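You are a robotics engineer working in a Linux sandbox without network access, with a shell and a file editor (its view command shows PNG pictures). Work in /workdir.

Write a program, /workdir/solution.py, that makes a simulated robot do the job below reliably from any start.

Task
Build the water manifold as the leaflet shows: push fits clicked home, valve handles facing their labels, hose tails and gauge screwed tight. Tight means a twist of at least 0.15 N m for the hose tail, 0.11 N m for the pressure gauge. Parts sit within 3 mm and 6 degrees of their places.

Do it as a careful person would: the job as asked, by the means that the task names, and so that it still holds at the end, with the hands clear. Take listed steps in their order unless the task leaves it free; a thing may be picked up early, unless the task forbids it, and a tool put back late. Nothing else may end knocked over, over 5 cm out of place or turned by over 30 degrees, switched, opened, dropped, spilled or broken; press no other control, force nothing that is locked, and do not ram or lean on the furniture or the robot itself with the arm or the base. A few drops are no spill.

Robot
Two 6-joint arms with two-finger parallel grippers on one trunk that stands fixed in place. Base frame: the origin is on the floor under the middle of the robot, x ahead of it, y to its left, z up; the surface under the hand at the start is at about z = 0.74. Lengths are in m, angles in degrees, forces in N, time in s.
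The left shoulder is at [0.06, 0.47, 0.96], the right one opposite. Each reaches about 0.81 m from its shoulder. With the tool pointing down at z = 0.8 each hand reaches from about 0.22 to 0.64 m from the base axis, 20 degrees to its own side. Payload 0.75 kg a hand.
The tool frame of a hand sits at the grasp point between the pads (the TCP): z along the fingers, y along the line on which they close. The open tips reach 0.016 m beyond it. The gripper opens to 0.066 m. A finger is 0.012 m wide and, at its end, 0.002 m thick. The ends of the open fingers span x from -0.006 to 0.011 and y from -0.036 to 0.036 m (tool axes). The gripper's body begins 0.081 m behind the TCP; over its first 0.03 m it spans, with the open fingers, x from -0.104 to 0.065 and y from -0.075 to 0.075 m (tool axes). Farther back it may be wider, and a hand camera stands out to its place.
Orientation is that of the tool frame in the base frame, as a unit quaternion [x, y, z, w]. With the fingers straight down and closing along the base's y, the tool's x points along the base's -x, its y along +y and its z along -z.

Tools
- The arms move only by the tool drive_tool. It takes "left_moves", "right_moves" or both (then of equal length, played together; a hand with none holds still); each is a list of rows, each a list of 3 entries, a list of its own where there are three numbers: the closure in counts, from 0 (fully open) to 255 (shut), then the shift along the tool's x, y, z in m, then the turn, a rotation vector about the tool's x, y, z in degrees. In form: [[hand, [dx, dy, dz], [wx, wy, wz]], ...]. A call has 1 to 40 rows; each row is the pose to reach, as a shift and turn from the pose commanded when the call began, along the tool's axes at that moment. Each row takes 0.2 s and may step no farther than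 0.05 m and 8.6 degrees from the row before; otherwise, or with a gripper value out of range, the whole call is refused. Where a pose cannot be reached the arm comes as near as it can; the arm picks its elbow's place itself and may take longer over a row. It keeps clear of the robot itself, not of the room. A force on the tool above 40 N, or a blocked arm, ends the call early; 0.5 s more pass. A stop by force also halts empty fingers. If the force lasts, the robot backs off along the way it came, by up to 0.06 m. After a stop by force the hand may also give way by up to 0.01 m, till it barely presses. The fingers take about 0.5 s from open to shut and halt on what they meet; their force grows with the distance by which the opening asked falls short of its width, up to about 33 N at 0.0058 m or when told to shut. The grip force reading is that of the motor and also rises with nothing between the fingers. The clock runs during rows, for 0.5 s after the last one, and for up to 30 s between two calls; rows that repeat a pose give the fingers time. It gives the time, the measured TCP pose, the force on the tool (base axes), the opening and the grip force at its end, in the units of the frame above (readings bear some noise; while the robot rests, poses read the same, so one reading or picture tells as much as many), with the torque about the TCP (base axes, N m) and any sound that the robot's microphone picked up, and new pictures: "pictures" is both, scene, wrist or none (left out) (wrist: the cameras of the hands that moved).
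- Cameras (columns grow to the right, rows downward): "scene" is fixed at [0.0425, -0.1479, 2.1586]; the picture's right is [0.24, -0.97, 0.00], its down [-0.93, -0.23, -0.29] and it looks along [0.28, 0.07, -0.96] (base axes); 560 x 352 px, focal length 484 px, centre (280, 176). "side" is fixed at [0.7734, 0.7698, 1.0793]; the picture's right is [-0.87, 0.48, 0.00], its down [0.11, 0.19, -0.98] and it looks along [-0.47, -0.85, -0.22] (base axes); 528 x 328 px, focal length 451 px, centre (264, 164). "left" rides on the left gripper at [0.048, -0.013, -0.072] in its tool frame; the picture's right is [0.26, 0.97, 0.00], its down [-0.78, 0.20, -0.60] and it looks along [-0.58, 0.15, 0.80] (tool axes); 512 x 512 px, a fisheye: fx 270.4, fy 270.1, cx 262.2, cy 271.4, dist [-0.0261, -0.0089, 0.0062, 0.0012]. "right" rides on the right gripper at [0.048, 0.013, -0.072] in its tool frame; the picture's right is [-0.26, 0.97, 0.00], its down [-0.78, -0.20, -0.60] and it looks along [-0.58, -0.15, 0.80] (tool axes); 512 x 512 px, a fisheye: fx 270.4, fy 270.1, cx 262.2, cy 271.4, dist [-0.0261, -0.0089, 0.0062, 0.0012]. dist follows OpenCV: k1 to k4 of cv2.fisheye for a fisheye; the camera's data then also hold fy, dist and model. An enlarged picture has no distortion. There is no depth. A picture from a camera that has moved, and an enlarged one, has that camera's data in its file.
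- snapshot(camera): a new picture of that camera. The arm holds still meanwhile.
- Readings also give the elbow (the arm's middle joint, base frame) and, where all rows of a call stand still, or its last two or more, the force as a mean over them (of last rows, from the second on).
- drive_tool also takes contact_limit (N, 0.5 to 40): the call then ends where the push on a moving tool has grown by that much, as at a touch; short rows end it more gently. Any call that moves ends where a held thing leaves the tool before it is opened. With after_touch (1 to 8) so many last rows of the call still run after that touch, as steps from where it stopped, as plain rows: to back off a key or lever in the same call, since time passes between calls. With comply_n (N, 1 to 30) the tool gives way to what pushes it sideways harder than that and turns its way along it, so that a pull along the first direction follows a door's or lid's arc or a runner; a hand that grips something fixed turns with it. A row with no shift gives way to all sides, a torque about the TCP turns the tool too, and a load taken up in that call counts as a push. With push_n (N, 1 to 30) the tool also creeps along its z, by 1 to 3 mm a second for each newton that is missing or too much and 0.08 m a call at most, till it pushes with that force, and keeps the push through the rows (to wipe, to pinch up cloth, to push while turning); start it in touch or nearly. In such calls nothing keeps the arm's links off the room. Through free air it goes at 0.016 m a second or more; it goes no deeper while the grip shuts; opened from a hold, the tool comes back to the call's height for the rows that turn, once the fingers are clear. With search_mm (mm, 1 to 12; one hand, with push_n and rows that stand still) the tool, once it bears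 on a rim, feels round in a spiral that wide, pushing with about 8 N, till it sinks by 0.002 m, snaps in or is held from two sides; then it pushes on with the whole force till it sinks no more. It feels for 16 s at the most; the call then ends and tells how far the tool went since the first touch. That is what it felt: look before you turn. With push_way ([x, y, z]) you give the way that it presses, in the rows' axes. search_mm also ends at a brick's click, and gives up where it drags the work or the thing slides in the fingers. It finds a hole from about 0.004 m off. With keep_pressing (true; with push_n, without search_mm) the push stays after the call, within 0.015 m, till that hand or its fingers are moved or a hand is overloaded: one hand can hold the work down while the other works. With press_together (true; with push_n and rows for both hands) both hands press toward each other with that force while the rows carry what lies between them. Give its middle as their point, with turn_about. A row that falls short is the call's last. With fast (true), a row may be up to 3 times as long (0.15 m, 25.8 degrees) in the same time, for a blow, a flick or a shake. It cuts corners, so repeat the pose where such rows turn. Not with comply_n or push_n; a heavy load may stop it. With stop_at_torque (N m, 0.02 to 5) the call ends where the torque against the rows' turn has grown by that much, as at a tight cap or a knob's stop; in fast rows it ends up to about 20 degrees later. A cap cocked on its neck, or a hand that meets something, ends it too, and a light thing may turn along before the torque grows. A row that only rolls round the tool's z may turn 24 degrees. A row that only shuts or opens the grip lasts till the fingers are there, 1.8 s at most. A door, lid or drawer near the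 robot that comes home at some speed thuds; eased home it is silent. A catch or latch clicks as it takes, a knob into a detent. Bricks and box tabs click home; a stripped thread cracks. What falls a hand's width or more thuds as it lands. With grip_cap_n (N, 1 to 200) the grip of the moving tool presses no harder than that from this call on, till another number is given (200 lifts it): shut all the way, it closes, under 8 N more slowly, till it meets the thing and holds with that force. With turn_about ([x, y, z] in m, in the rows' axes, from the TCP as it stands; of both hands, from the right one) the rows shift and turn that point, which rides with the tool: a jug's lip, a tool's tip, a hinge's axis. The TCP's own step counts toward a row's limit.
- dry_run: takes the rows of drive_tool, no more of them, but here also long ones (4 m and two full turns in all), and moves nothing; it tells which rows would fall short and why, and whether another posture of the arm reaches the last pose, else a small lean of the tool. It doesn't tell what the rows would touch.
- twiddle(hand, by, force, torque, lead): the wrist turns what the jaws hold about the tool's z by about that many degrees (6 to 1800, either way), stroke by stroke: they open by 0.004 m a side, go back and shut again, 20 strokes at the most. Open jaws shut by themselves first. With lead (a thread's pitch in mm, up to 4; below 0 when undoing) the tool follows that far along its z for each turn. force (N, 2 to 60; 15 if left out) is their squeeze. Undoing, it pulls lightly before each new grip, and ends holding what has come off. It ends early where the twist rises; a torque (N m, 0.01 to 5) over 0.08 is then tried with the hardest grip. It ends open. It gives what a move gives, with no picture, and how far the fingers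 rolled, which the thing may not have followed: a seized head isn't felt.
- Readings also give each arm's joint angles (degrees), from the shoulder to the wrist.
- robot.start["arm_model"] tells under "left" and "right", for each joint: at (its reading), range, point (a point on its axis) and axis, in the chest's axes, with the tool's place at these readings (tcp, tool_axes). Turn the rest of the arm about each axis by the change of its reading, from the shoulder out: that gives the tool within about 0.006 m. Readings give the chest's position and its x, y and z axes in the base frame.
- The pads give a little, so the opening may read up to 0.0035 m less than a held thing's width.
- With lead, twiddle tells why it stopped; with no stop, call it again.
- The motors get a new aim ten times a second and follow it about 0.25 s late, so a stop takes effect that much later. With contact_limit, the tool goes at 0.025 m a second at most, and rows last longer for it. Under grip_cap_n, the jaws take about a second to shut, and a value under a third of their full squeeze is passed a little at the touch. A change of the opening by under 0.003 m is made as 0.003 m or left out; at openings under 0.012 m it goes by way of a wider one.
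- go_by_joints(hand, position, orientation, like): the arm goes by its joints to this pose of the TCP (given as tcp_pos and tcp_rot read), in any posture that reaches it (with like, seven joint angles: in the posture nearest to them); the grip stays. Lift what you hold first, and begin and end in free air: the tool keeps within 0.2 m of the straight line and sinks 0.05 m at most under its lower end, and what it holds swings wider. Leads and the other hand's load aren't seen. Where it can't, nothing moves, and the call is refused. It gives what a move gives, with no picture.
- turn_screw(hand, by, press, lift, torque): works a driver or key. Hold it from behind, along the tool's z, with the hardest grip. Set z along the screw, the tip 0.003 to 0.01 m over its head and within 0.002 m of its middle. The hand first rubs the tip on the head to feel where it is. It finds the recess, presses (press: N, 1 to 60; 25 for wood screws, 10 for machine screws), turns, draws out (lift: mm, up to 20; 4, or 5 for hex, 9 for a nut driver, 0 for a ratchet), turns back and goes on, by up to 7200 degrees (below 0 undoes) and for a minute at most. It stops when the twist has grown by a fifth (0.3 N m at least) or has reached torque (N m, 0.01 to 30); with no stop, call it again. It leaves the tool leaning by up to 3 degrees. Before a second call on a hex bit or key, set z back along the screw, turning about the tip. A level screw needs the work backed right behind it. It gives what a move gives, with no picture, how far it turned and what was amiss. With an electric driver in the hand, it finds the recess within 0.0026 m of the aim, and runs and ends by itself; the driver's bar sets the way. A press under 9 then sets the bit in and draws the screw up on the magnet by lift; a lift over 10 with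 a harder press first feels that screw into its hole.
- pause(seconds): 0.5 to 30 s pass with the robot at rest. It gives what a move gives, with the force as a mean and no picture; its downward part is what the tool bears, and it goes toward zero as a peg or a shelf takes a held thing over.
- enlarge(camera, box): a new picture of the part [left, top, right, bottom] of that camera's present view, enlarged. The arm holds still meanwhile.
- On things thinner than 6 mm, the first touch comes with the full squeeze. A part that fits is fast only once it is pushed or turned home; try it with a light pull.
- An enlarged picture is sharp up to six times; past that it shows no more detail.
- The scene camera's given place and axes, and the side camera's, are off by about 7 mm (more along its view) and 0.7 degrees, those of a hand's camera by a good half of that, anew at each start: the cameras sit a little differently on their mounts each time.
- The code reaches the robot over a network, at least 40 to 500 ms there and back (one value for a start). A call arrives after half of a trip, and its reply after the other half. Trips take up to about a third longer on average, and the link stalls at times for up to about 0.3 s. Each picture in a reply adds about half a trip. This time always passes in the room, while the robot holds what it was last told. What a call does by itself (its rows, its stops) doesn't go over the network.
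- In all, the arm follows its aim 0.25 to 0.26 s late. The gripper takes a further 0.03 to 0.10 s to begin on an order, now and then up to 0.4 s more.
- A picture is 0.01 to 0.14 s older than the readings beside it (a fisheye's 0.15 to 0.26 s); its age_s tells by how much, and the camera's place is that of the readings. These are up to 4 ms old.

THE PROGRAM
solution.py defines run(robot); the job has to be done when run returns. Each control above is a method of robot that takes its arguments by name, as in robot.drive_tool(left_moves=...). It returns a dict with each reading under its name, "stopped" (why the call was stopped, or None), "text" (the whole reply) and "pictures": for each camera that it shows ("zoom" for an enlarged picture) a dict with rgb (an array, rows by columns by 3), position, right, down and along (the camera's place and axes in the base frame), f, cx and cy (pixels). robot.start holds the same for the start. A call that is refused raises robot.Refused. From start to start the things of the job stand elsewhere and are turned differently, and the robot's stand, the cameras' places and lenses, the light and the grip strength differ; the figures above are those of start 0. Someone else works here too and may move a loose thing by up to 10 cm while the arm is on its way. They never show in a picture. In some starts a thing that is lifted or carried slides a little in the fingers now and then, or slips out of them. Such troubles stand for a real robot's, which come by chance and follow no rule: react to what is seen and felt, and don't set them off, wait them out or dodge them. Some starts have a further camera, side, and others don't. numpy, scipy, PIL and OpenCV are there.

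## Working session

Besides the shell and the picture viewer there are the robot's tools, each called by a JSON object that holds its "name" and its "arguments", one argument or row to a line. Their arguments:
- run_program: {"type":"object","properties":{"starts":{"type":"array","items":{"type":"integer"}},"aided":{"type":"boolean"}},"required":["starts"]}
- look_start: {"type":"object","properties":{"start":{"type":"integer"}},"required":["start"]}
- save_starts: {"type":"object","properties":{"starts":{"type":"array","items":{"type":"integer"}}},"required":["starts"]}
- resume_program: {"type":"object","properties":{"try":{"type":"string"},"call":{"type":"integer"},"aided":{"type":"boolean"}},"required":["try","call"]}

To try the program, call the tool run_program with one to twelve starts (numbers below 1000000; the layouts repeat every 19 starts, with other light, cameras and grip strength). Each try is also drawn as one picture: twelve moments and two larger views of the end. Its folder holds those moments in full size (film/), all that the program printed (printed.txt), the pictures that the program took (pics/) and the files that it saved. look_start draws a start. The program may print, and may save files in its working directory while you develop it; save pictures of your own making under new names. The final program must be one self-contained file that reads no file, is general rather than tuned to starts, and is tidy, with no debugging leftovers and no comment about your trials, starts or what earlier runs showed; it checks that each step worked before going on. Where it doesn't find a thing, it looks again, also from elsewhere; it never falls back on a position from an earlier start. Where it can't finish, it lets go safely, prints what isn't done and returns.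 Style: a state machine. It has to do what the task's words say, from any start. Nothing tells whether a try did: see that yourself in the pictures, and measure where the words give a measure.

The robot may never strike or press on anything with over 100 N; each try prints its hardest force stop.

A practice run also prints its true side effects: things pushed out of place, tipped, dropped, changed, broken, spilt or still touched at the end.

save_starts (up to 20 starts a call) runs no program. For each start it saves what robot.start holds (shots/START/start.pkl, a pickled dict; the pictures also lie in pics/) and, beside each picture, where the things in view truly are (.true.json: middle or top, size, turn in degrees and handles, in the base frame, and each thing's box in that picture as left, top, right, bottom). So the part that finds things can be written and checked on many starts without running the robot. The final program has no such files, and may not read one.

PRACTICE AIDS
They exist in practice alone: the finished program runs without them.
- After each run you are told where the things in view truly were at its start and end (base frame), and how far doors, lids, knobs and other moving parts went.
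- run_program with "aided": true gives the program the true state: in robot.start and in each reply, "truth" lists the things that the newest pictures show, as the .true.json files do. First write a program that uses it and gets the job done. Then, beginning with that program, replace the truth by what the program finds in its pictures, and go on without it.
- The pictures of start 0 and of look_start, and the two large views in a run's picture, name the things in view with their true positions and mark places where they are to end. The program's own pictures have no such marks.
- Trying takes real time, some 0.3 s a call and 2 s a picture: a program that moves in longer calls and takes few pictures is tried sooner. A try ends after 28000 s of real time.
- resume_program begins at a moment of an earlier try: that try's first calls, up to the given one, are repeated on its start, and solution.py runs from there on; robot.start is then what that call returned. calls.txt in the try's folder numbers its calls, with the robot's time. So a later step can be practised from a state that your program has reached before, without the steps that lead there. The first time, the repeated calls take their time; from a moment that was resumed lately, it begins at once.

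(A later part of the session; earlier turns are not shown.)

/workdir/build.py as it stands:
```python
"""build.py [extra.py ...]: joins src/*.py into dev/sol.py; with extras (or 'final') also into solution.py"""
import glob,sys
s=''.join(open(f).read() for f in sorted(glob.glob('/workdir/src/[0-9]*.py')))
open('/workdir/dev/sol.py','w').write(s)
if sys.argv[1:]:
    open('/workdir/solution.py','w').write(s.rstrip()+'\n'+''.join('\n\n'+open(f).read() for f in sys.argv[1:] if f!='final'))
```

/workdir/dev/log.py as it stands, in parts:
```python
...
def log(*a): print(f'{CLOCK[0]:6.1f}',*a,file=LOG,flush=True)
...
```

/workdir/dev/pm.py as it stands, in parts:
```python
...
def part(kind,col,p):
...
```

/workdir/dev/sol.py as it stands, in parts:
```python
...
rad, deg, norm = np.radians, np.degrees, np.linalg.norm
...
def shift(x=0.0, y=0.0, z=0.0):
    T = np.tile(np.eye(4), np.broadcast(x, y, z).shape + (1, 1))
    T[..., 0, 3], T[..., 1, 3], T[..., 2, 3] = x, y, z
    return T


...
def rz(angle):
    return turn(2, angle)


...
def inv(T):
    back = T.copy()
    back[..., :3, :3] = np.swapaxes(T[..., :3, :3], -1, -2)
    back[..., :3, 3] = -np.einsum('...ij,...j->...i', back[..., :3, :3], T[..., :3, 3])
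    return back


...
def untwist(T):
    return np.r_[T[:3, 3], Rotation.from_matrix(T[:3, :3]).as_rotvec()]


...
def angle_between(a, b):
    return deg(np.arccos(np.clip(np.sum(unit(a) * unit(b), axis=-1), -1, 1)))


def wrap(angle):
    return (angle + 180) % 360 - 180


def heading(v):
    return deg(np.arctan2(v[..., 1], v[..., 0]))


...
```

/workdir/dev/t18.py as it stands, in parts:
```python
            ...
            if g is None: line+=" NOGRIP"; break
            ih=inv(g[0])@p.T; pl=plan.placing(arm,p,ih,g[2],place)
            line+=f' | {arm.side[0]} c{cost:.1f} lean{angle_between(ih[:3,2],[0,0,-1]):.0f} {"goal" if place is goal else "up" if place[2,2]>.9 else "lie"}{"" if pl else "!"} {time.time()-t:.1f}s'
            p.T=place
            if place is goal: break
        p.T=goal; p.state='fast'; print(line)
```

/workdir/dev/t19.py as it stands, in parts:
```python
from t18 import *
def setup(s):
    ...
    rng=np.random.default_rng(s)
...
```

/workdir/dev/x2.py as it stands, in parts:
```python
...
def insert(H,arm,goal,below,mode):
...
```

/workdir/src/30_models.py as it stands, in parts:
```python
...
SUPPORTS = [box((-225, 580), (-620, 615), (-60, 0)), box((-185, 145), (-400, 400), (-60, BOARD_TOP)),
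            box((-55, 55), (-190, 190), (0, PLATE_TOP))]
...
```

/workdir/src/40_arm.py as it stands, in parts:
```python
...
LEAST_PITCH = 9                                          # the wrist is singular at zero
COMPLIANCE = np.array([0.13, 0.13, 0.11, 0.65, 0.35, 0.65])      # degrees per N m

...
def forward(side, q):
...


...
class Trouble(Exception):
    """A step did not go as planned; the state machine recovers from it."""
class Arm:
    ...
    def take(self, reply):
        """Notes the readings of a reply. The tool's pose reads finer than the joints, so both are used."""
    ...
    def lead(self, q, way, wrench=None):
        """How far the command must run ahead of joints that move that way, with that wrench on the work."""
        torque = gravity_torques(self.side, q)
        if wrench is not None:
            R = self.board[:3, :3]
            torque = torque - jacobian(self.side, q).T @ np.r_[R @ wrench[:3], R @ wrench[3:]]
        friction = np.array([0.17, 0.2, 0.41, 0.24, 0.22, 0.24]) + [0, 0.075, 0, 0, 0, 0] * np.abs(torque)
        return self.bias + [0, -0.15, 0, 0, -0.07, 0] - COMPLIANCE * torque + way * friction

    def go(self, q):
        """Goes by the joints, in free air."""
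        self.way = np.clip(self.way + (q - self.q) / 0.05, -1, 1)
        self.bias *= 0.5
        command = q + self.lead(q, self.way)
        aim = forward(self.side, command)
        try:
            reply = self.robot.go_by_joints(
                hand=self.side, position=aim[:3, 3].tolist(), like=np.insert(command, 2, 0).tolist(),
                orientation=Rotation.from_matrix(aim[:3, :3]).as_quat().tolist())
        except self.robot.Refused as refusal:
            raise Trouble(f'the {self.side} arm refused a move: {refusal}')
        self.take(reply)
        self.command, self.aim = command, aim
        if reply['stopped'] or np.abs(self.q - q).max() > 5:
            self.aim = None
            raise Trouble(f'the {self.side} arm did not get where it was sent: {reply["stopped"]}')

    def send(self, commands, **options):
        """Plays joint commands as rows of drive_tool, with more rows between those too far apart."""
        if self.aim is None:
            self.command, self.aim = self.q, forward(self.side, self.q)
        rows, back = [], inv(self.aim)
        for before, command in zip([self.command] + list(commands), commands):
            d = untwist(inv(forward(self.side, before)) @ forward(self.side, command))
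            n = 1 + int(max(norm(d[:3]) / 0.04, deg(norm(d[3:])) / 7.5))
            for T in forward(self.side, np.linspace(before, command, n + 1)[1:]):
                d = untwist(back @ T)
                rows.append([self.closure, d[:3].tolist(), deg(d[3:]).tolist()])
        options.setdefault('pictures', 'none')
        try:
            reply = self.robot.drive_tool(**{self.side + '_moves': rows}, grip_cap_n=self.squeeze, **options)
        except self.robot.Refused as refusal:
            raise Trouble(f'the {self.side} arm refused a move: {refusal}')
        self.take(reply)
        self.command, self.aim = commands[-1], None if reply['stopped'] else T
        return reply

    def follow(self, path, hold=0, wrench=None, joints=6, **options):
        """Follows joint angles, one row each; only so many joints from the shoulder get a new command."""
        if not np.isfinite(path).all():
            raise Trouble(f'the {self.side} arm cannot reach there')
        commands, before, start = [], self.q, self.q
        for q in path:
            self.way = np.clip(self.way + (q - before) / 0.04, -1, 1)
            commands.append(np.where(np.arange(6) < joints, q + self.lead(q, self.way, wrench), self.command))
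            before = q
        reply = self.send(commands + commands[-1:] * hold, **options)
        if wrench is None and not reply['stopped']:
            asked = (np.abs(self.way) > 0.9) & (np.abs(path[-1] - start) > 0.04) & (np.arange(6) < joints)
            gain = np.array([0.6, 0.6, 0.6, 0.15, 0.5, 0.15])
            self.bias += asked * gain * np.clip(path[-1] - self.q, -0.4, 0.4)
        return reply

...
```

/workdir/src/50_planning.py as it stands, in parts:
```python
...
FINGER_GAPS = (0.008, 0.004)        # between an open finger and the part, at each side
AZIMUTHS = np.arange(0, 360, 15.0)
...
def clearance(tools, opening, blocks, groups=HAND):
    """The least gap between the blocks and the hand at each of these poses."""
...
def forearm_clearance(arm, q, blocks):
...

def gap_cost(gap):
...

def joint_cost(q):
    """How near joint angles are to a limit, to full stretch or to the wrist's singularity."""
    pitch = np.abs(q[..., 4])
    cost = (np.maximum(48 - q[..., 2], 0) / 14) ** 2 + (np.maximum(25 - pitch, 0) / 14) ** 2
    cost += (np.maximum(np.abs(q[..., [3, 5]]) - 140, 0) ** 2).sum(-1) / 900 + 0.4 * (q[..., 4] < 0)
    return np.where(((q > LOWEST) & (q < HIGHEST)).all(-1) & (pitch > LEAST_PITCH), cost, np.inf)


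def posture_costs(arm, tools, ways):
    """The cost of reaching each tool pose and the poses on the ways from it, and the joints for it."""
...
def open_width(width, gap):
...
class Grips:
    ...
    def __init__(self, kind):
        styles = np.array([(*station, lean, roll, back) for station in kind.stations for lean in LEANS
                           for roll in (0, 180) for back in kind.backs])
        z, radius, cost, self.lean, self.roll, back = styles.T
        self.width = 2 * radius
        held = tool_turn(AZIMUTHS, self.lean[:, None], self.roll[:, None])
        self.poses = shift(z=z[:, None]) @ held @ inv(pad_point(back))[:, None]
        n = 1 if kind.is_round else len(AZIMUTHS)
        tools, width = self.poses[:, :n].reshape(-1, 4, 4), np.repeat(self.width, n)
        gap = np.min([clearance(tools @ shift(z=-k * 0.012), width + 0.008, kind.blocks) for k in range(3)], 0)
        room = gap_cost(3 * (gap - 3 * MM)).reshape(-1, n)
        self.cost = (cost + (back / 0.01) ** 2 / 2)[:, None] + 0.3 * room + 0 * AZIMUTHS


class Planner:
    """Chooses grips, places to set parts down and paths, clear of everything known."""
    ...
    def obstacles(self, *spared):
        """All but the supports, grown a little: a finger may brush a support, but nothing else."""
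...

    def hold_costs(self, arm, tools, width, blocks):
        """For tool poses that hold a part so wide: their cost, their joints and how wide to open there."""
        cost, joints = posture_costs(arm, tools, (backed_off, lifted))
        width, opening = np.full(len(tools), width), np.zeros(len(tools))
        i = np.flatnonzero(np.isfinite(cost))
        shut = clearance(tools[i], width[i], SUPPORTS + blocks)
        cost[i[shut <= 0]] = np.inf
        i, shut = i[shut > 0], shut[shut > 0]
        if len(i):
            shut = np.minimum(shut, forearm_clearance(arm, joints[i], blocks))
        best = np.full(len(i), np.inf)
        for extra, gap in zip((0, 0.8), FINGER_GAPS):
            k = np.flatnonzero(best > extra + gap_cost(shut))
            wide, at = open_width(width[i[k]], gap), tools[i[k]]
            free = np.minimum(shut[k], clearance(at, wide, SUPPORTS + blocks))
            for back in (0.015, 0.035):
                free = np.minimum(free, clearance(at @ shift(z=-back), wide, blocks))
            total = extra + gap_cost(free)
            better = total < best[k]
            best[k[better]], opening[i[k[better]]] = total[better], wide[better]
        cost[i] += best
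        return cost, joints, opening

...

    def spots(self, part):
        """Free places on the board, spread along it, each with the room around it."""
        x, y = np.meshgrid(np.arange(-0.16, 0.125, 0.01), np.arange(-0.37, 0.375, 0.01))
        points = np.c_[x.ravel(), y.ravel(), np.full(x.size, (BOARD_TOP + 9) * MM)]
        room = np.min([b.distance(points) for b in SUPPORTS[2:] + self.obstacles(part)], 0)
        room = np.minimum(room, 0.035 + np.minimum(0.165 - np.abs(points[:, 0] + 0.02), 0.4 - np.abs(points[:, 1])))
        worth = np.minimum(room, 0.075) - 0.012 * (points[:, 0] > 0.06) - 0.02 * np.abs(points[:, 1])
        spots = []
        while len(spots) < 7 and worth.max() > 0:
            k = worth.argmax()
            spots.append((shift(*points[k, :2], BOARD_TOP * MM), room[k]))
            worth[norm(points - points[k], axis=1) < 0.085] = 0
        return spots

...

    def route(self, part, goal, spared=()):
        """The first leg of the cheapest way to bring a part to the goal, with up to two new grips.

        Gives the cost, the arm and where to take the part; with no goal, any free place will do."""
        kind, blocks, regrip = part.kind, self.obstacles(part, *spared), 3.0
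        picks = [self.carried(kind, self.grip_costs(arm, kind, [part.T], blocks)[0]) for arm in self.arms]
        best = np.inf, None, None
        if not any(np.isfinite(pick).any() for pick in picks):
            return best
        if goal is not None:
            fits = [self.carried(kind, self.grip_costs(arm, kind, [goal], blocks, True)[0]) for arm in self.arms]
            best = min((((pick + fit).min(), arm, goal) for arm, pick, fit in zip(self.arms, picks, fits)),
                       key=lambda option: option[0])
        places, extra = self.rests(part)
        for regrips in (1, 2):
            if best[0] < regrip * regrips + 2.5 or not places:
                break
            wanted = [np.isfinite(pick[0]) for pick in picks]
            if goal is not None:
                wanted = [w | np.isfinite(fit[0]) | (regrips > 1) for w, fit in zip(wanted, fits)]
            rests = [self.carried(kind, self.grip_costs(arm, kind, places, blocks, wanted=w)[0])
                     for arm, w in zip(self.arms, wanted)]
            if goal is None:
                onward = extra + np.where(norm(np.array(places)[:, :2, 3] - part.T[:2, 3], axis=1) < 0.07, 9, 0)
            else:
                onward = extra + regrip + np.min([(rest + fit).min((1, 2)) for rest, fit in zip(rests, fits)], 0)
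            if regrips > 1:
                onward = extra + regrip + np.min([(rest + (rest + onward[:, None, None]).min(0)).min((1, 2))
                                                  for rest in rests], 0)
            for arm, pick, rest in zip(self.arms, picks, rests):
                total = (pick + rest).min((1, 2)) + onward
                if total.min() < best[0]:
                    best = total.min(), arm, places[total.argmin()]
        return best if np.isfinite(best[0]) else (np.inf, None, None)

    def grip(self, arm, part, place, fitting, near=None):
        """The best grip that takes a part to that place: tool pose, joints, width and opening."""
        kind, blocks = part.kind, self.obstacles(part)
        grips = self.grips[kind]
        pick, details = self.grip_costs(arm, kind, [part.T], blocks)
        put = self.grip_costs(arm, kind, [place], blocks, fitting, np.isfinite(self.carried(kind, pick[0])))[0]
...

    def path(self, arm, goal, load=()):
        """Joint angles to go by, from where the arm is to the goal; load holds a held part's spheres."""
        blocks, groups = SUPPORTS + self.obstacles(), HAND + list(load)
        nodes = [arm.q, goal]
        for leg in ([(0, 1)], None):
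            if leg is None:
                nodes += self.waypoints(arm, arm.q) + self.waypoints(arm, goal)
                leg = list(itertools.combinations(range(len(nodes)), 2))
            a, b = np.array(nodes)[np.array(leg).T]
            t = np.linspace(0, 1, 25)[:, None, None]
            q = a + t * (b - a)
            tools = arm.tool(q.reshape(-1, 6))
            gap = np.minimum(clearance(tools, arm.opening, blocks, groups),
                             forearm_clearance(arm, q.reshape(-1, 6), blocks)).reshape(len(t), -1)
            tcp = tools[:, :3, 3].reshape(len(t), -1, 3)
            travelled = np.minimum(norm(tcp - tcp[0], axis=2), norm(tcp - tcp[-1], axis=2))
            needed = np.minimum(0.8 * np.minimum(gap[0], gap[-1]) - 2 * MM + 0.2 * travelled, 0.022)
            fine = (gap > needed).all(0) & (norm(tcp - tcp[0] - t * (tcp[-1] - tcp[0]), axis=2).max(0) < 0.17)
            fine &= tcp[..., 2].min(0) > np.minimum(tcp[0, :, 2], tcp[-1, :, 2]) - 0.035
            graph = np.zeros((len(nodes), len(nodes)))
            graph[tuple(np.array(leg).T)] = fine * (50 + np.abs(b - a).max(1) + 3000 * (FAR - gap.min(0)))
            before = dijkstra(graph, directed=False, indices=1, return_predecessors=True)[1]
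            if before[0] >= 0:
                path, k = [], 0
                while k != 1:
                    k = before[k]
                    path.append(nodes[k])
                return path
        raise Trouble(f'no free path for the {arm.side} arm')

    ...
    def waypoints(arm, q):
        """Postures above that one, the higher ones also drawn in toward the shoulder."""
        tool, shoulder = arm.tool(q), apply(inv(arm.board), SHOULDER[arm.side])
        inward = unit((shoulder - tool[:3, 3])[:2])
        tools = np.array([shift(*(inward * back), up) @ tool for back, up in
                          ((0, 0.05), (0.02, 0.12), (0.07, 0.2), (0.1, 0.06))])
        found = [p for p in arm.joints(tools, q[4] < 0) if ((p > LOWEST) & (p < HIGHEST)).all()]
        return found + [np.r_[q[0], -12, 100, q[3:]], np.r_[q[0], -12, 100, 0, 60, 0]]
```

View /workdir/pics/a.png

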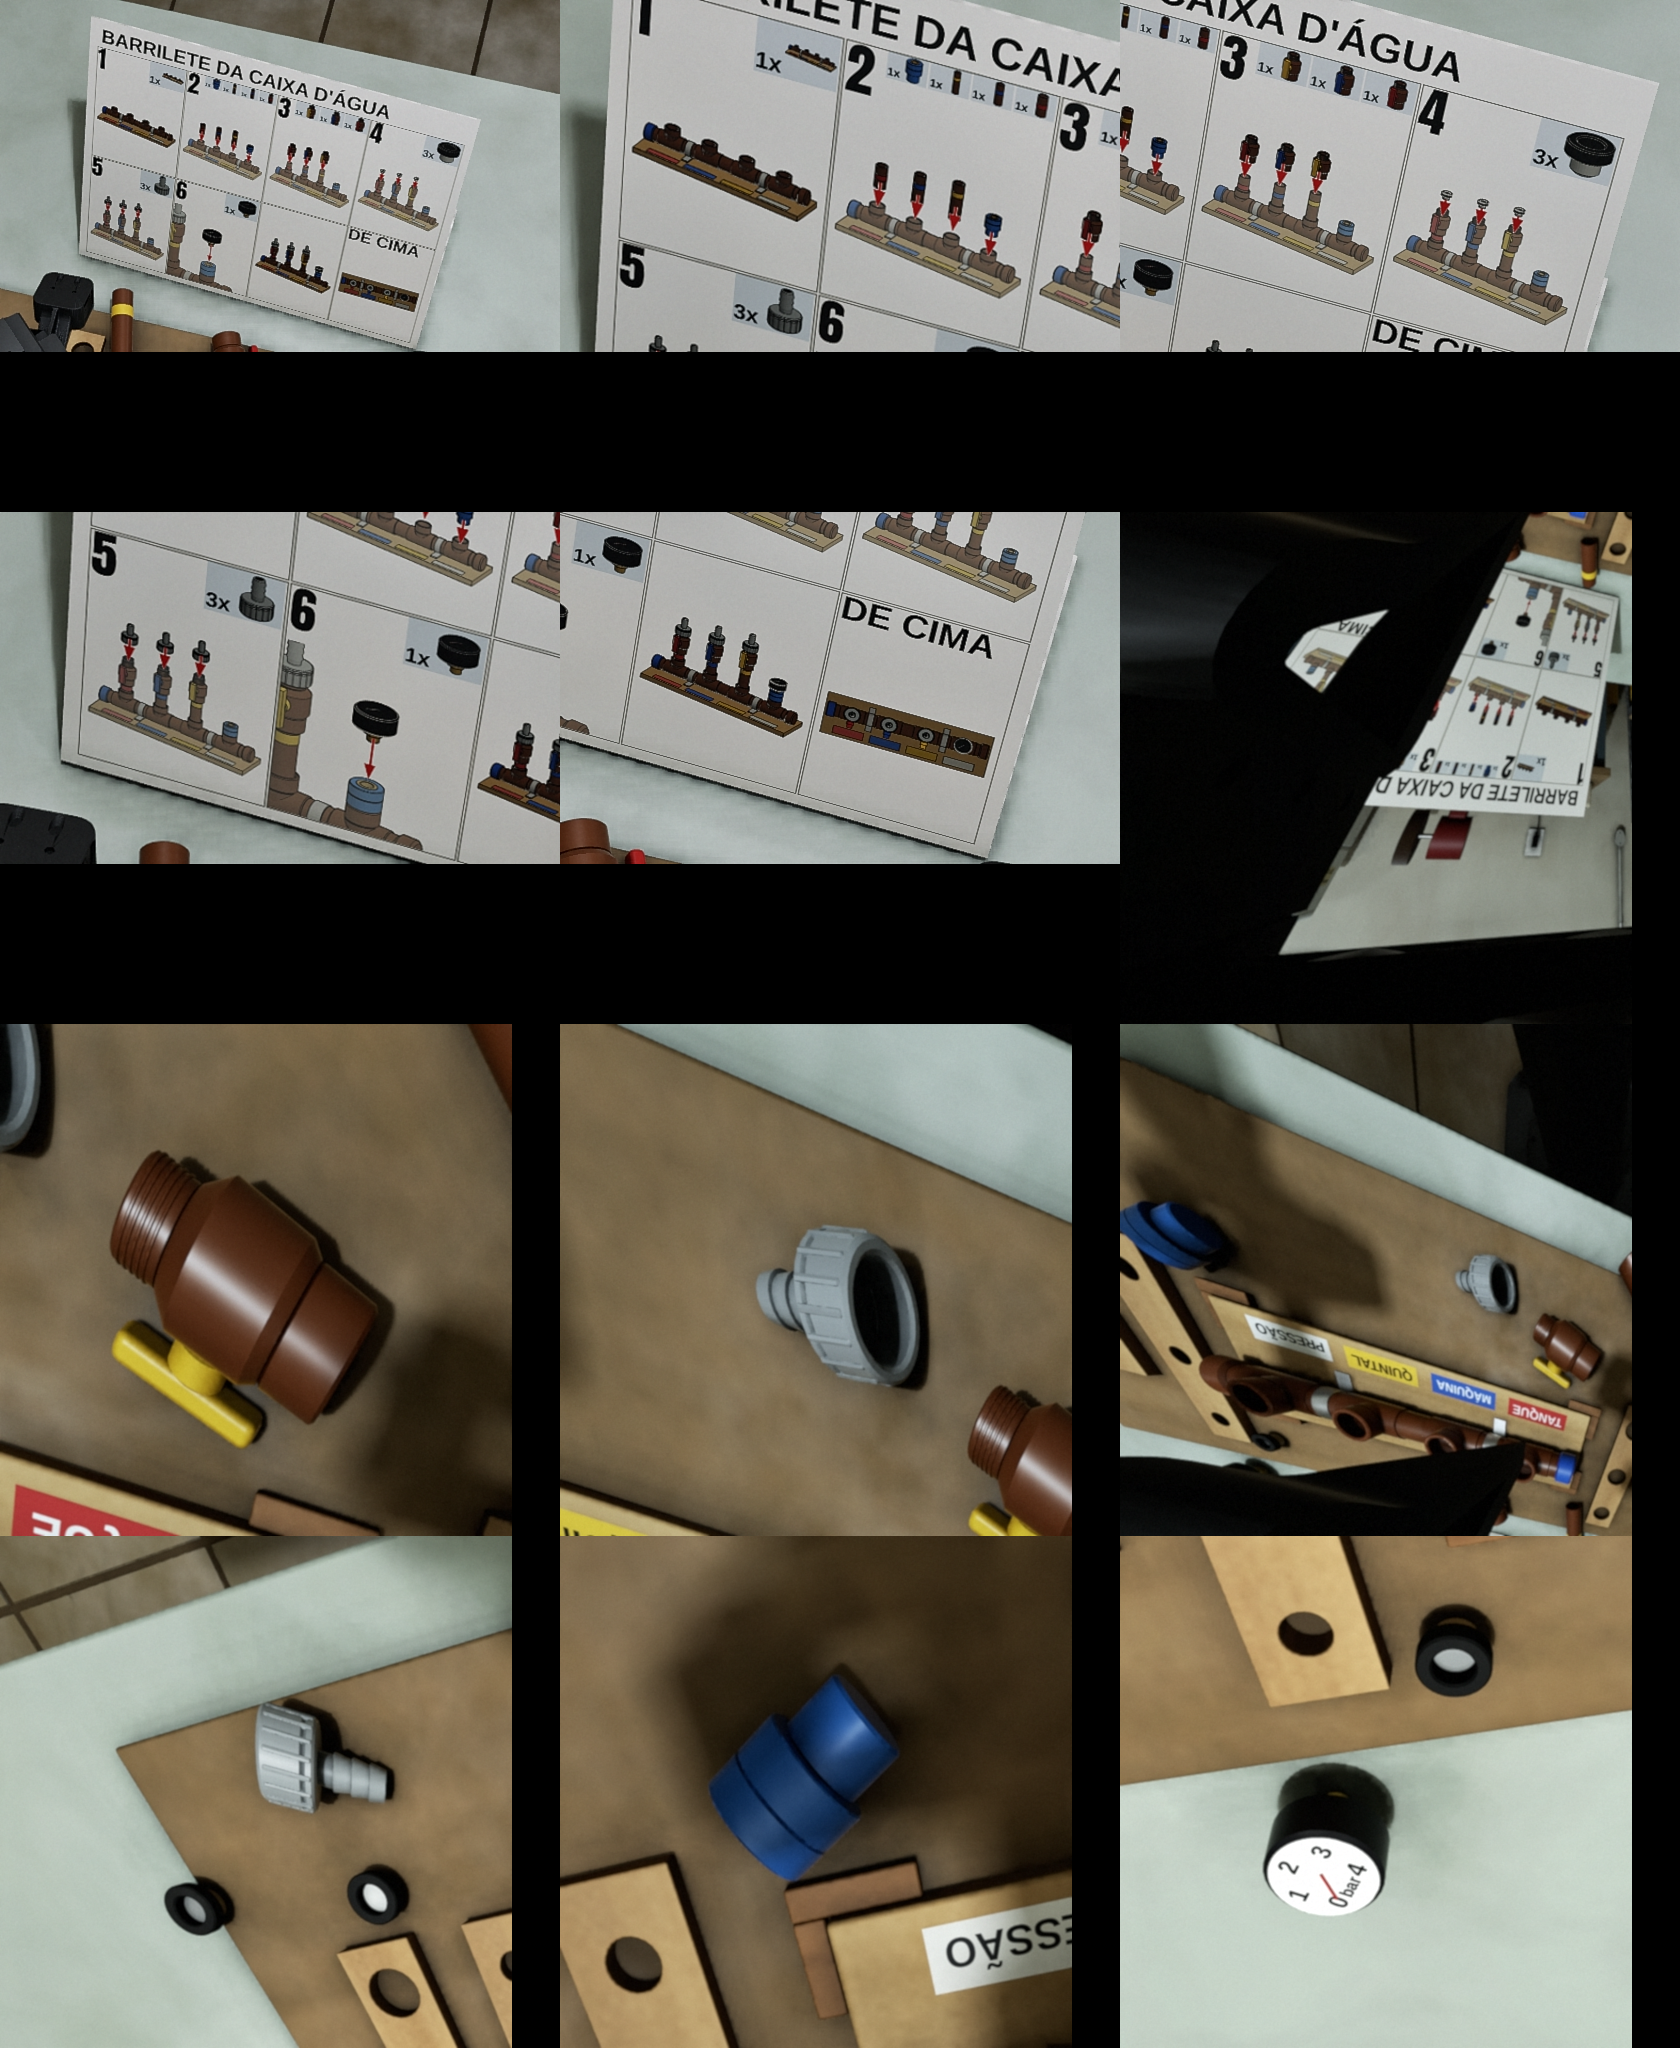

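```bash
cd /workdir && python - <<'EOF'
import re
p='src/40_arm.py'; s=open(p).read()
a=s.index('    def go(self, q):'); b=s.index('    def follow(self')
s=s[:a]+'''    def go(self, q):
        """Goes by the joints, in free air; where the robot finds no such way, by rows along the same one."""
        self.way = np.clip(self.way + (q - self.q) / 0.05, -1, 1)
        self.bias *= 0.5
        command = q + self.lead(q, self.way)
        aim = forward(self.side, command)
        try:
            reply = self.take(self.robot.go_by_joints(
                hand=self.side, position=aim[:3, 3].tolist(), like=np.insert(command, 2, 0).tolist(),
                orientation=Rotation.from_matrix(aim[:3, :3]).as_quat().tolist()))
            self.command, self.aim = command, aim
        except self.robot.Refused as refusal:
            log('REFUSED', self.side, self.q.round(), q.round(), refusal)
            if q[4] * self.q[4] < 0:
                raise Trouble(f'the {self.side} arm refused a move: {refusal}')
            reply = self.send([command])
        if reply['stopped'] or np.abs(self.q - q).max() > 5:
            self.aim = None
            raise Trouble(f'the {self.side} arm did not get where it was sent: {reply["stopped"]}')

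    def send(self, commands, **options):
        """Plays joint commands as rows of drive_tool, with more rows between those too far apart."""
        if self.aim is None:
            self.command, self.aim = self.q, forward(self.side, self.q)
        steps = []
        for before, command in zip([self.command] + list(commands), commands):
            d = untwist(inv(forward(self.side, before)) @ forward(self.side, command))
            n = 1 + int(max(norm(d[:3]) / 0.035, deg(norm(d[3:])) / 7, np.abs(command - before).max() / 10))
            steps += list(np.linspace(before, command, n + 1)[1:])
        options.setdefault('pictures', 'none')
        while steps:
            call, steps = steps[:MOST_ROWS], steps[MOST_ROWS:]
            poses = forward(self.side, call)
            moves = [untwist(T) for T in inv(self.aim) @ poses]
            rows = [[self.closure, d[:3].tolist(), deg(d[3:]).tolist()] for d in moves]
            try:
                self.take(self.robot.drive_tool(**{self.side + '_moves': rows}, grip_cap_n=self.squeeze, **options))
            except self.robot.Refused as refusal:
                raise Trouble(f'the {self.side} arm refused a move: {refusal}')
            self.command, self.aim = call[-1], poses[-1]
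            if self.reply['stopped']:
                self.aim = None
                break
        return self.reply

'''+s[b:]
s=s.replace("COMPLIANCE = np","MOST_ROWS = 24                                           # so that no call turns the tool by 180 degrees\nCOMPLIANCE = np")
s=s.replace("friction = np.array([0.17, 0.2, 0.41, 0.24, 0.22, 0.24])","friction = np.array([0.1, 0.2, 0.33, 0.24, 0.22, 0.24])")
open(p,'w').write(s)

p='src/50_planning.py'; s=open(p).read()
s=s.replace("""        return found + [np.r_[q[0], -12, 100, q[3:]], np.r_[q[0], -12, 100, 0, 60, 0]]""",
"""        wrists = q[3:], (0, 60, 0), (q[3], np.copysign(12, q[4]), q[5])
        return found + [np.r_[q[0], -12, 100, wrist] for wrist in wrists]""")
open(p,'w').write(s)
EOF
python build.py; cd dev; cat t20.py; python - <<'EOF'
import pickle
st=pickle.load(open('/workdir/shots/0/start.pkl','rb'))
print(st.keys()); print([(j['range']) for j in st['arm_model']['left']['joints']] if 'joints' in st['arm_model']['left'] else st['arm_model']['left'])
import json,glob
for s in range(19):
    t=json.load(open(glob.glob(f'/workdir/shots/{s}/pics/*scene*.true.json')[0]))['things']
    print(s,[x['centre'][:2] for x in t if x['name']=='manifold pipe'],len(t),[ (x['name'],x['centre'],x['yaw']) for x in t if 'leaf' in x['name']])
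EOF
```

```text
from t19 import *
for s in (1,2,3):
    plan,arms=setup(s); G=goals()
    for key in [(0,0),(1,0),(2,0),(3,0)]:
        k,goal=G[key]; p=[p for p in plan.parts if p.kind is k][0]
        cost,arm,place=plan.route(p,goal)
        if arm is None: continue
        arm.q=PARKED.copy(); tool,q,w,op=plan.grip(arm,p,place,place is goal); qb=arm.joints(backed_off(tool),q[4]<0)
        blocks=SUPPORTS+plan.obstacles()
        print(s,k.name,'pick q',q.round(),'back',qb.round(),'gap',clearance(backed_off(tool)[None],0.066,blocks),clearance(backed_off(tool)[None],op,blocks),forearm_clearance(arm,qb[None],blocks),clearance(arm.tool()[None],0.066,blocks),forearm_clearance(arm,arm.q[None],blocks))
        try: print('   ',np.round(plan.path(arm,qb)).tolist())
        except Trouble as e: print('   ',e,np.round(plan.waypoints(arm,qb)).tolist())
        ih=inv(tool)@p.T; p.state='held'; t2,q2,_=plan.placing(arm,p,ih,w,place); arm.q=arm.joints(lifted(tool),q[4]<0); arm.opening=w
        try: print('   carry',arm.q.round(),np.round(plan.path(arm,arm.joints(lifted(t2),q2[4]<0),[part_spheres(k,ih)])).tolist())
        except Trouble as e: print('   ',e)
        p.T=goal; p.state='fast'; arm.opening=0.066
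dict_keys(['stopped', 'text', 't', 'left_tcp_pos', 'left_tcp_rot', 'left_ft_force', 'left_ft_torque', 'left_opening', 'left_finger_force', 'left_joint angles', 'left_elbow', 'right_tcp_pos', 'right_tcp_rot', 'right_ft_force', 'right_ft_torque', 'right_opening', 'right_finger_force', 'right_joint angles', 'right_elbow', 'chest position', 'chest axes', 'pictures', 'arm_model'])
{'at': [44.05, 20.93, 0.0, 77.58, 0.07, 82.47, 43.77], 'range': [[-175.0, 175.0], [-104.0, 70.0], [0.0, 0.0], [2.0, 178.0], [-175.0, 175.0], [-105.0, 126.0], [-175.0, 175.0]], 'point': [[0.06, 0.47, -0.048], [0.06, 0.47, 0.0], [0.06, 0.47, 0.0], [0.177, 0.3568, 0.2589], [0.3192, 0.2193, 0.2294], [0.3903, 0.1506, 0.2146], [0.3889, 0.1517, 0.1099]], 'axis': [[0.0, 0.0, -1.0], [0.6952, 0.7188, 0.0], [0.0, 0.0, 0.0], [0.6952, 0.7188, 0.0], [-0.7109, 0.6876, 0.1478], [0.6951, 0.7189, -0.0012], [0.013, -0.0109, 0.9999]], 'slides': [False, False, False, False, False, False, False], 'tcp': [0.3877, 0.1527, 0.0149], 'tool_axes': [[-0.9999, 0.0038, 0.0123], [0.0039, 0.9999, 0.0108], [-0.0122, 0.0109, -0.9999]]}
0 [[0.465, -0.04]] 16 []
1 [[0.515, 0.01]] 16 []
2 [[0.465, -0.04]] 16 []
3 [[0.515, 0.11]] 16 []
4 [[0.515, 0.01]] 16 []
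5 [[0.465, 0.06]] 16 []
6 [[0.515, 0.11]] 16 []
7 [[0.515, 0.01]] 16 []
8 [[0.465, 0.01]] 16 []
9 [[0.465, 0.06]] 16 []
10 [[0.515, 0.06]] 16 []
11 [[0.465, -0.04]] 16 []
12 [[0.515, -0.09]] 16 []
13 [[0.515, 0.01]] 16 []
14 [[0.515, 0.01]] 16 []
15 [[0.515, 0.01]] 16 []
16 [[0.465, 0.06]] 16 []
17 [[0.515, 0.01]] 16 []
18 [[0.515, 0.01]] 16 []
```

```bash
cd /workdir && python - <<'EOF'
p='src/50_planning.py'; s=open(p).read()
a=s.index('    def hold_costs('); b=s.index('    def spots(')
s=s[:a]+'''    def hold_costs(self, arm, tools, width, blocks, ways=(backed_off, lifted)):
        """For tool poses that hold a part so wide: their cost, their joints and how wide to open there."""
        cost, joints = posture_costs(arm, tools, ways)
        width, opening = np.full(len(tools), width), np.zeros(len(tools))
        i = np.flatnonzero(np.isfinite(cost))
        shut = clearance(tools[i], width[i], SUPPORTS + blocks)
        cost[i[shut <= 0]] = np.inf
        i, shut = i[shut > 0], shut[shut > 0]
        if len(i):
            shut = np.minimum(shut, forearm_clearance(arm, joints[i], blocks))
        best = np.full(len(i), np.inf)
        for extra, gap in zip((0, 0.8), FINGER_GAPS):
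            k = np.flatnonzero(best > extra + gap_cost(shut))
            wide, at = open_width(width[i[k]], gap), tools[i[k]]
            free = np.minimum(shut[k], clearance(at, wide, SUPPORTS + blocks))
            for back in (0.015, 0.035):
                free = np.minimum(free, clearance(at @ shift(z=-back), wide, blocks))
            total = extra + gap_cost(free)
            better = total < best[k]
            best[k[better]], opening[i[k[better]]] = total[better], wide[better]
        cost[i] += best
        return cost + 3 * tools[:, 2, 1] ** 2 + np.maximum(tools[:, 2, 2] + 0.45, 0), joints, opening

    def grip_costs(self, arm, kind, places, blocks, wanted, **options):
        """Tables by place, style and azimuth: the cost of the wanted grips, their joints and their opening."""
        grips, index = self.grips[kind], []
        for n, place in enumerate(places):
            up = place[2] @ grips.poses
            lowest = np.min([up @ point for point in ((0.054, 0, -0.076, 1), (-0.1, 0, -0.111, 1))], 0)
            style, azimuth = np.nonzero(wanted & (up[..., 2] < 0.4) & (np.abs(up[..., 1]) < 0.55) & (lowest > 0.018))
            index.append(np.c_[0 * style + n, style, azimuth])
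        n, style, azimuth = index = tuple(np.vstack(index).T)
        tools = np.array(places)[n] @ grips.poses[style, azimuth]
        shape = (len(places),) + grips.cost.shape
        tables = np.full(shape, np.inf, np.float32), np.zeros(shape + (6,), np.float32), np.zeros(shape, np.float32)
        for table, values in zip(tables, self.hold_costs(arm, tools, grips.width[style], blocks, **options)):
            table[index] = values
        return tables

    def pick_costs(self, arm, kind, places, blocks, wanted=True):
        """Costs by what stays the same while a part is carried: a round part's azimuth does not."""
        own = self.grips[kind].cost
        table = self.grip_costs(arm, kind, places, blocks, wanted & np.isfinite(own))[0] + own
        return table.min(-1, keepdims=True) if kind.is_round else table

    def fit_costs(self, arm, kind, goal, blocks):
        """The same for a part's place in the manifold, where a valve may still be turned."""
        grips = self.grips[kind]
        table = self.grip_costs(arm, kind, [goal], blocks, grips.usable)[0][0] + grips.blind
        if kind.is_round:
            return (table + grips.cost).min(-1, keepdims=True)
        return grips.cost + (table[:, None] + turning_cost(AZIMUTHS - AZIMUTHS[:, None])).min(-1)

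'''+s[b:]
a=s.index('    def route('); b=s.index('    def path(')
s=s[:a]+'''    def route(self, part, goal, spared=()):
        """The first leg of the cheapest way to bring a part to the goal, with up to two new grips.

        Gives the cost, the arm and where to take the part; with no goal, any free place will do."""
        kind, blocks, regrip = part.kind, self.obstacles(part, *spared), 3.0
        picks = [self.pick_costs(arm, kind, [part.T], blocks)[0] for arm in self.arms]
        best = np.inf, None, None
        if not any(np.isfinite(pick).any() for pick in picks):
            return best
        if goal is not None:
            fits = [self.fit_costs(arm, kind, goal, blocks) for arm in self.arms]
            best = min((((pick + fit).min(), arm, goal) for arm, pick, fit in zip(self.arms, picks, fits)),
                       key=lambda option: option[0])
        places, extra = self.rests(part)
        for regrips in (1, 2):
            if best[0] < regrip * regrips + 2.5 or not places:
                break
            wanted = [np.isfinite(pick) for pick in picks]
            if goal is not None:
                wanted = [w | np.isfinite(fit) | (regrips > 1) for w, fit in zip(wanted, fits)]
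            rests = [self.pick_costs(arm, kind, places, blocks, w) for arm, w in zip(self.arms, wanted)]
            if goal is None:
                onward = extra + np.where(norm(np.array(places)[:, :2, 3] - part.T[:2, 3], axis=1) < 0.07, 9, 0)
            else:
                onward = extra + regrip + np.min([(rest + fit).min((1, 2)) for rest, fit in zip(rests, fits)], 0)
            if regrips > 1:
                onward = extra + regrip + np.min([(rest + (rest + onward[:, None, None]).min(0)).min((1, 2))
                                                  for rest in rests], 0)
            for arm, pick, rest in zip(self.arms, picks, rests):
                total = (pick + rest).min((1, 2)) + onward
                if total.min() < best[0]:
                    best = total.min(), arm, places[total.argmin()]
        return best if np.isfinite(best[0]) else (np.inf, None, None)

    def grip(self, arm, part, place, fitting, near=None):
        """The best grip that takes a part to that place: tool pose, joints, width and opening."""
        kind, blocks = part.kind, self.obstacles(part)
        grips = self.grips[kind]
        put = self.fit_costs(arm, kind, place, blocks) if fitting else self.pick_costs(arm, kind, [place], blocks)[0]
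        cost, joints, opening = (table[0] for table in
                                 self.grip_costs(arm, kind, [part.T], blocks, np.isfinite(put + grips.cost)))
        total = cost + grips.cost + put + (0 if near is None else np.abs(joints - near).max(-1) / 40)
        key = np.unravel_index(total.argmin(), total.shape)
        if not np.isfinite(total[key]):
            return None
        return part.T @ grips.poses[key], joints[key].astype(float), grips.width[key[0]], float(opening[key])

    def placing(self, arm, part, in_hand, width, place, fitting):
        """How to hold a part at a place, given how it sits in the hand: tool pose, joints and opening."""
        turns = np.arange(0, 360, 5.0) if part.kind.is_round or fitting else np.zeros(1)
        tools = place @ rz(turns) @ inv(in_hand)
        cost, joints, opening = self.hold_costs(arm, tools, width, self.obstacles(part))
        k = (cost + (0 if part.kind.is_round else turning_cost(turns))).argmin()
        return (tools[k], joints[k], opening[k]) if np.isfinite(cost[k]) else None

    def stroke(self, part, angle):
        """The best grip to turn a standing part about its axis by the angle, or as far as one stroke goes.

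        Gives the arm, the tool's pose, its joints, the width, the opening and the stroke's angle."""
        grips, best = self.grips[part.kind], (np.inf, None)
        step, needed = int(np.sign(angle)), int(np.ceil(abs(angle) / AZIMUTHS[1]))
        for arm in self.arms:
            cost, joints, opening = (table[0] for table in self.grip_costs(
                arm, part.kind, [part.T], self.obstacles(part), grips.usable & (grips.lean[:, None] < 100),
                ways=(backed_off,)))
            smooth = np.abs(np.roll(joints, -step, 1) - joints).max(-1) < 40
            worst, narrowest = cost, opening
            for k in range(1, min(needed, 16) + 1):
                worst = np.where(np.roll(smooth, (1 - k) * step, 1), np.maximum(worst, np.roll(cost, -k * step, 1)), np.inf)
                narrowest = np.minimum(narrowest, np.roll(opening, -k * step, 1))
                total = worst + grips.cost + grips.blind + 1.5 * np.log2(np.ceil(needed / k))
                key = np.unravel_index(total.argmin(), total.shape)
                if total[key] < best[0]:
                    best = total[key], (arm, part.T @ grips.poses[key], joints[key].astype(float), grips.width[key[0]],
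                                        float(narrowest[key]), step * min(abs(angle), k * AZIMUTHS[1]))
        return best[1]

'''+s[b:]
s=s.replace("""        self.cost = (cost + (back / 0.01) ** 2 / 2)[:, None] + 0.3 * room + 0 * AZIMUTHS
""","""        self.cost = (cost + (back / 0.01) ** 2 / 2)[:, None] + 0.3 * room + 0 * AZIMUTHS
        self.usable = np.isfinite(self.cost).any(1, keepdims=True)
        self.blind = (1.5 * (self.roll > 0) * (self.lean > 10) + 0.4 * (self.lean < 25))[:, None]     # a poor view
""")
s=s.replace("""def joint_cost(q):""","""def turning_cost(angle):
    return np.where(np.abs(wrap(angle)) < 1, 0, 2 + np.abs(wrap(angle)) / 90)


def joint_cost(q):""")
open(p,'w').write(s)
p='dev/t18.py'; s=open(p).read()
s=s.replace("pl=plan.placing(arm,p,ih,g[2],place)","pl=plan.placing(arm,p,ih,g[2],place,place is goal)")
s=s.replace("""            if place is goal: break
        p.T=goal;""","""            if place is goal: break
        if arm and g and pl and k.family in('valve','tail','gauge'):
            p.T=pl[0]@ih; p.state='laid'
            for n in range(4):
                ang=-wrap(heading(p.T[:3,0])) if k.family=='valve' else -1080
                if abs(ang)<2: break
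                st=plan.stroke(p,ang)
                if st is None: line+=' NOSTROKE'; break
                line+=f' [{ang:.0f}: {st[0].side[0]} lean{angle_between(st[1][:3,2],[0,0,-1]):.0f} w{st[3]*1000:.0f} {st[5]:.0f}]'; p.T=p.T@rz(st[5])
                if k.is_round: break
        p.T=goal;""")
open(p,'w').write(s)
EOF
python build.py; cd dev; time python t18.py 2 3 4
```

```text
start 2 [ 0.47 -0.04] 14 0.8
red riser       [ 99. 382.  24.]  | l c2.4 lean85 goal 0.9s
blue riser      [ 12. 217.  48.]  | l c0.7 lean50 goal 1.2s
yellow riser    [-104.    2.   25.]  | r c2.1 lean85 goal 1.4s
gauge adaptor   [ -73. -286.   34.]  | r c1.5 lean30 goal 0.8s
red valve       [ 22. 366.  32.]  | l c6.0 lean85 goal 2.4s [-105: l lean0 w39 -105]
blue valve      [-114.  354.   32.]  | l c6.4 lean75 goal 1.9s [120: r lean40 w39 75] [45: l lean30 w39 45]
yellow valve    [-143.  264.   32.]  | l c6.6 lean85 goal 1.3s [140: r lean30 w39 75] [65: r lean30 w39 65]
strainer washer [ 128. -229.   21.]  NONE
strainer washer [ -47. -360.   21.]  NONE
strainer washer [-111. -397.   21.]  NONE
hose tail       [ -82. -132.   27.]  | r c5.4 lean85 goal 1.0s [-1080: r lean40 w15 -135]
hose tail       [-174.  -82.   27.]  | r c4.5 lean95 goal 0.8s [-1080: l lean40 w15 -90]
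hose tail       [-108. -183.   27.]  | r c3.1 lean95 goal 0.7s [-1080: l lean30 w15 -135]
pressure gauge  [ 184. -261.   18.]  | r c1.7 lean30 goal 0.5s [-1080: r lean30 w42 -135]
start 3 [0.52 0.11] 14 0.5
red riser       [ 37. 296.  25.]  | l c4.9 lean85 goal 0.7s
blue riser      [-11. 304.  48.]  | l c0.7 lean50 goal 1.3s
yellow riser    [ 14. 374.  24.]  | l c2.4 lean85 goal 0.9s
gauge adaptor   [-145. -257.   29.]  | r c1.7 lean75 goal 0.5s
red valve       [-170.  276.   32.]  | l c5.2 lean85 goal 0.6s [-25: l lean58 w39 -25]
blue valve      [-131.  397.   32.]  | l c5.8 lean66 goal 2.3s [-120: l lean0 w39 -120]
yellow valve    [-88. 297.  35.]  | l c5.8 lean75 goal 2.0s [110: l lean40 w39 110]
strainer washer [ -92. -115.   21.]  NONE
strainer washer [-135. -321.   21.]  NONE
strainer washer [-134. -375.   21.]  NONE
hose tail       [-164.  -53.   27.]  | l c2.6 lean85 goal 0.8s [-1080: l lean40 w15 -105]
hose tail       [-188.  185.   19.]  | l c3.0 lean66 goal 0.8s [-1080: l lean30 w15 -135]
hose tail       [-192. -158.   22.]  | l c6.8 lean125 lie 2.5s | l c2.1 lean66 goal 0.9s [-1080: l lean0 w15 -225]
pressure gauge  [   9. -374.   30.]  | r c1.0 lean58 goal 0.6s [-1080: r lean40 w42 -90]
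start 4 [0.52 0.01] 14 0.6
red riser       [ -3. 448.  13.]  | l c2.3 lean85 goal 0.6s
blue riser      [-169.  199.   25.]  | l c2.2 lean85 goal 0.9s
yellow riser    [-113.  265.   24.]  | l c2.5 lean85 goal 1.0s
gauge adaptor   [-102. -200.   29.]  | r c2.2 lean75 goal 0.6s
red valve       [155. 290.  27.]  | l c8.5 lean85 goal 3.9s [110: l lean30 w39 110]
blue valve      [118. 419.  20.]  | l c11.8 lean85 goal 4.3s [85: l lean30 w39 85]
yellow valve    [115. 133.  32.]  | l c7.4 lean75 goal 2.0s [135: r lean40 w39 75] [60: l lean40 w39 60]
strainer washer [  98. -166.   21.]  NONE
strainer washer [  26. -222.   22.]  NONE
strainer washer [ -49. -388.   21.]  NONE
hose tail       [-141.  -74.   27.]  | l c2.3 lean85 goal 0.9s [-1080: r lean40 w15 -90]
hose tail       [-88. 107.  27.]  | l c3.4 lean95 goal 1.0s [-1080: l lean40 w15 -90]
hose tail       [-137. -328.   27.]  | r c5.1 lean85 goal 0.7s [-1080: l lean30 w15 -135]
pressure gauge  [  28. -376.   32.]  | r c1.3 lean66 goal 0.6s [-1080: r lean30 w42 -105]
real	1m1.323s
user	1m9.352s
sys	0m0.872s
```

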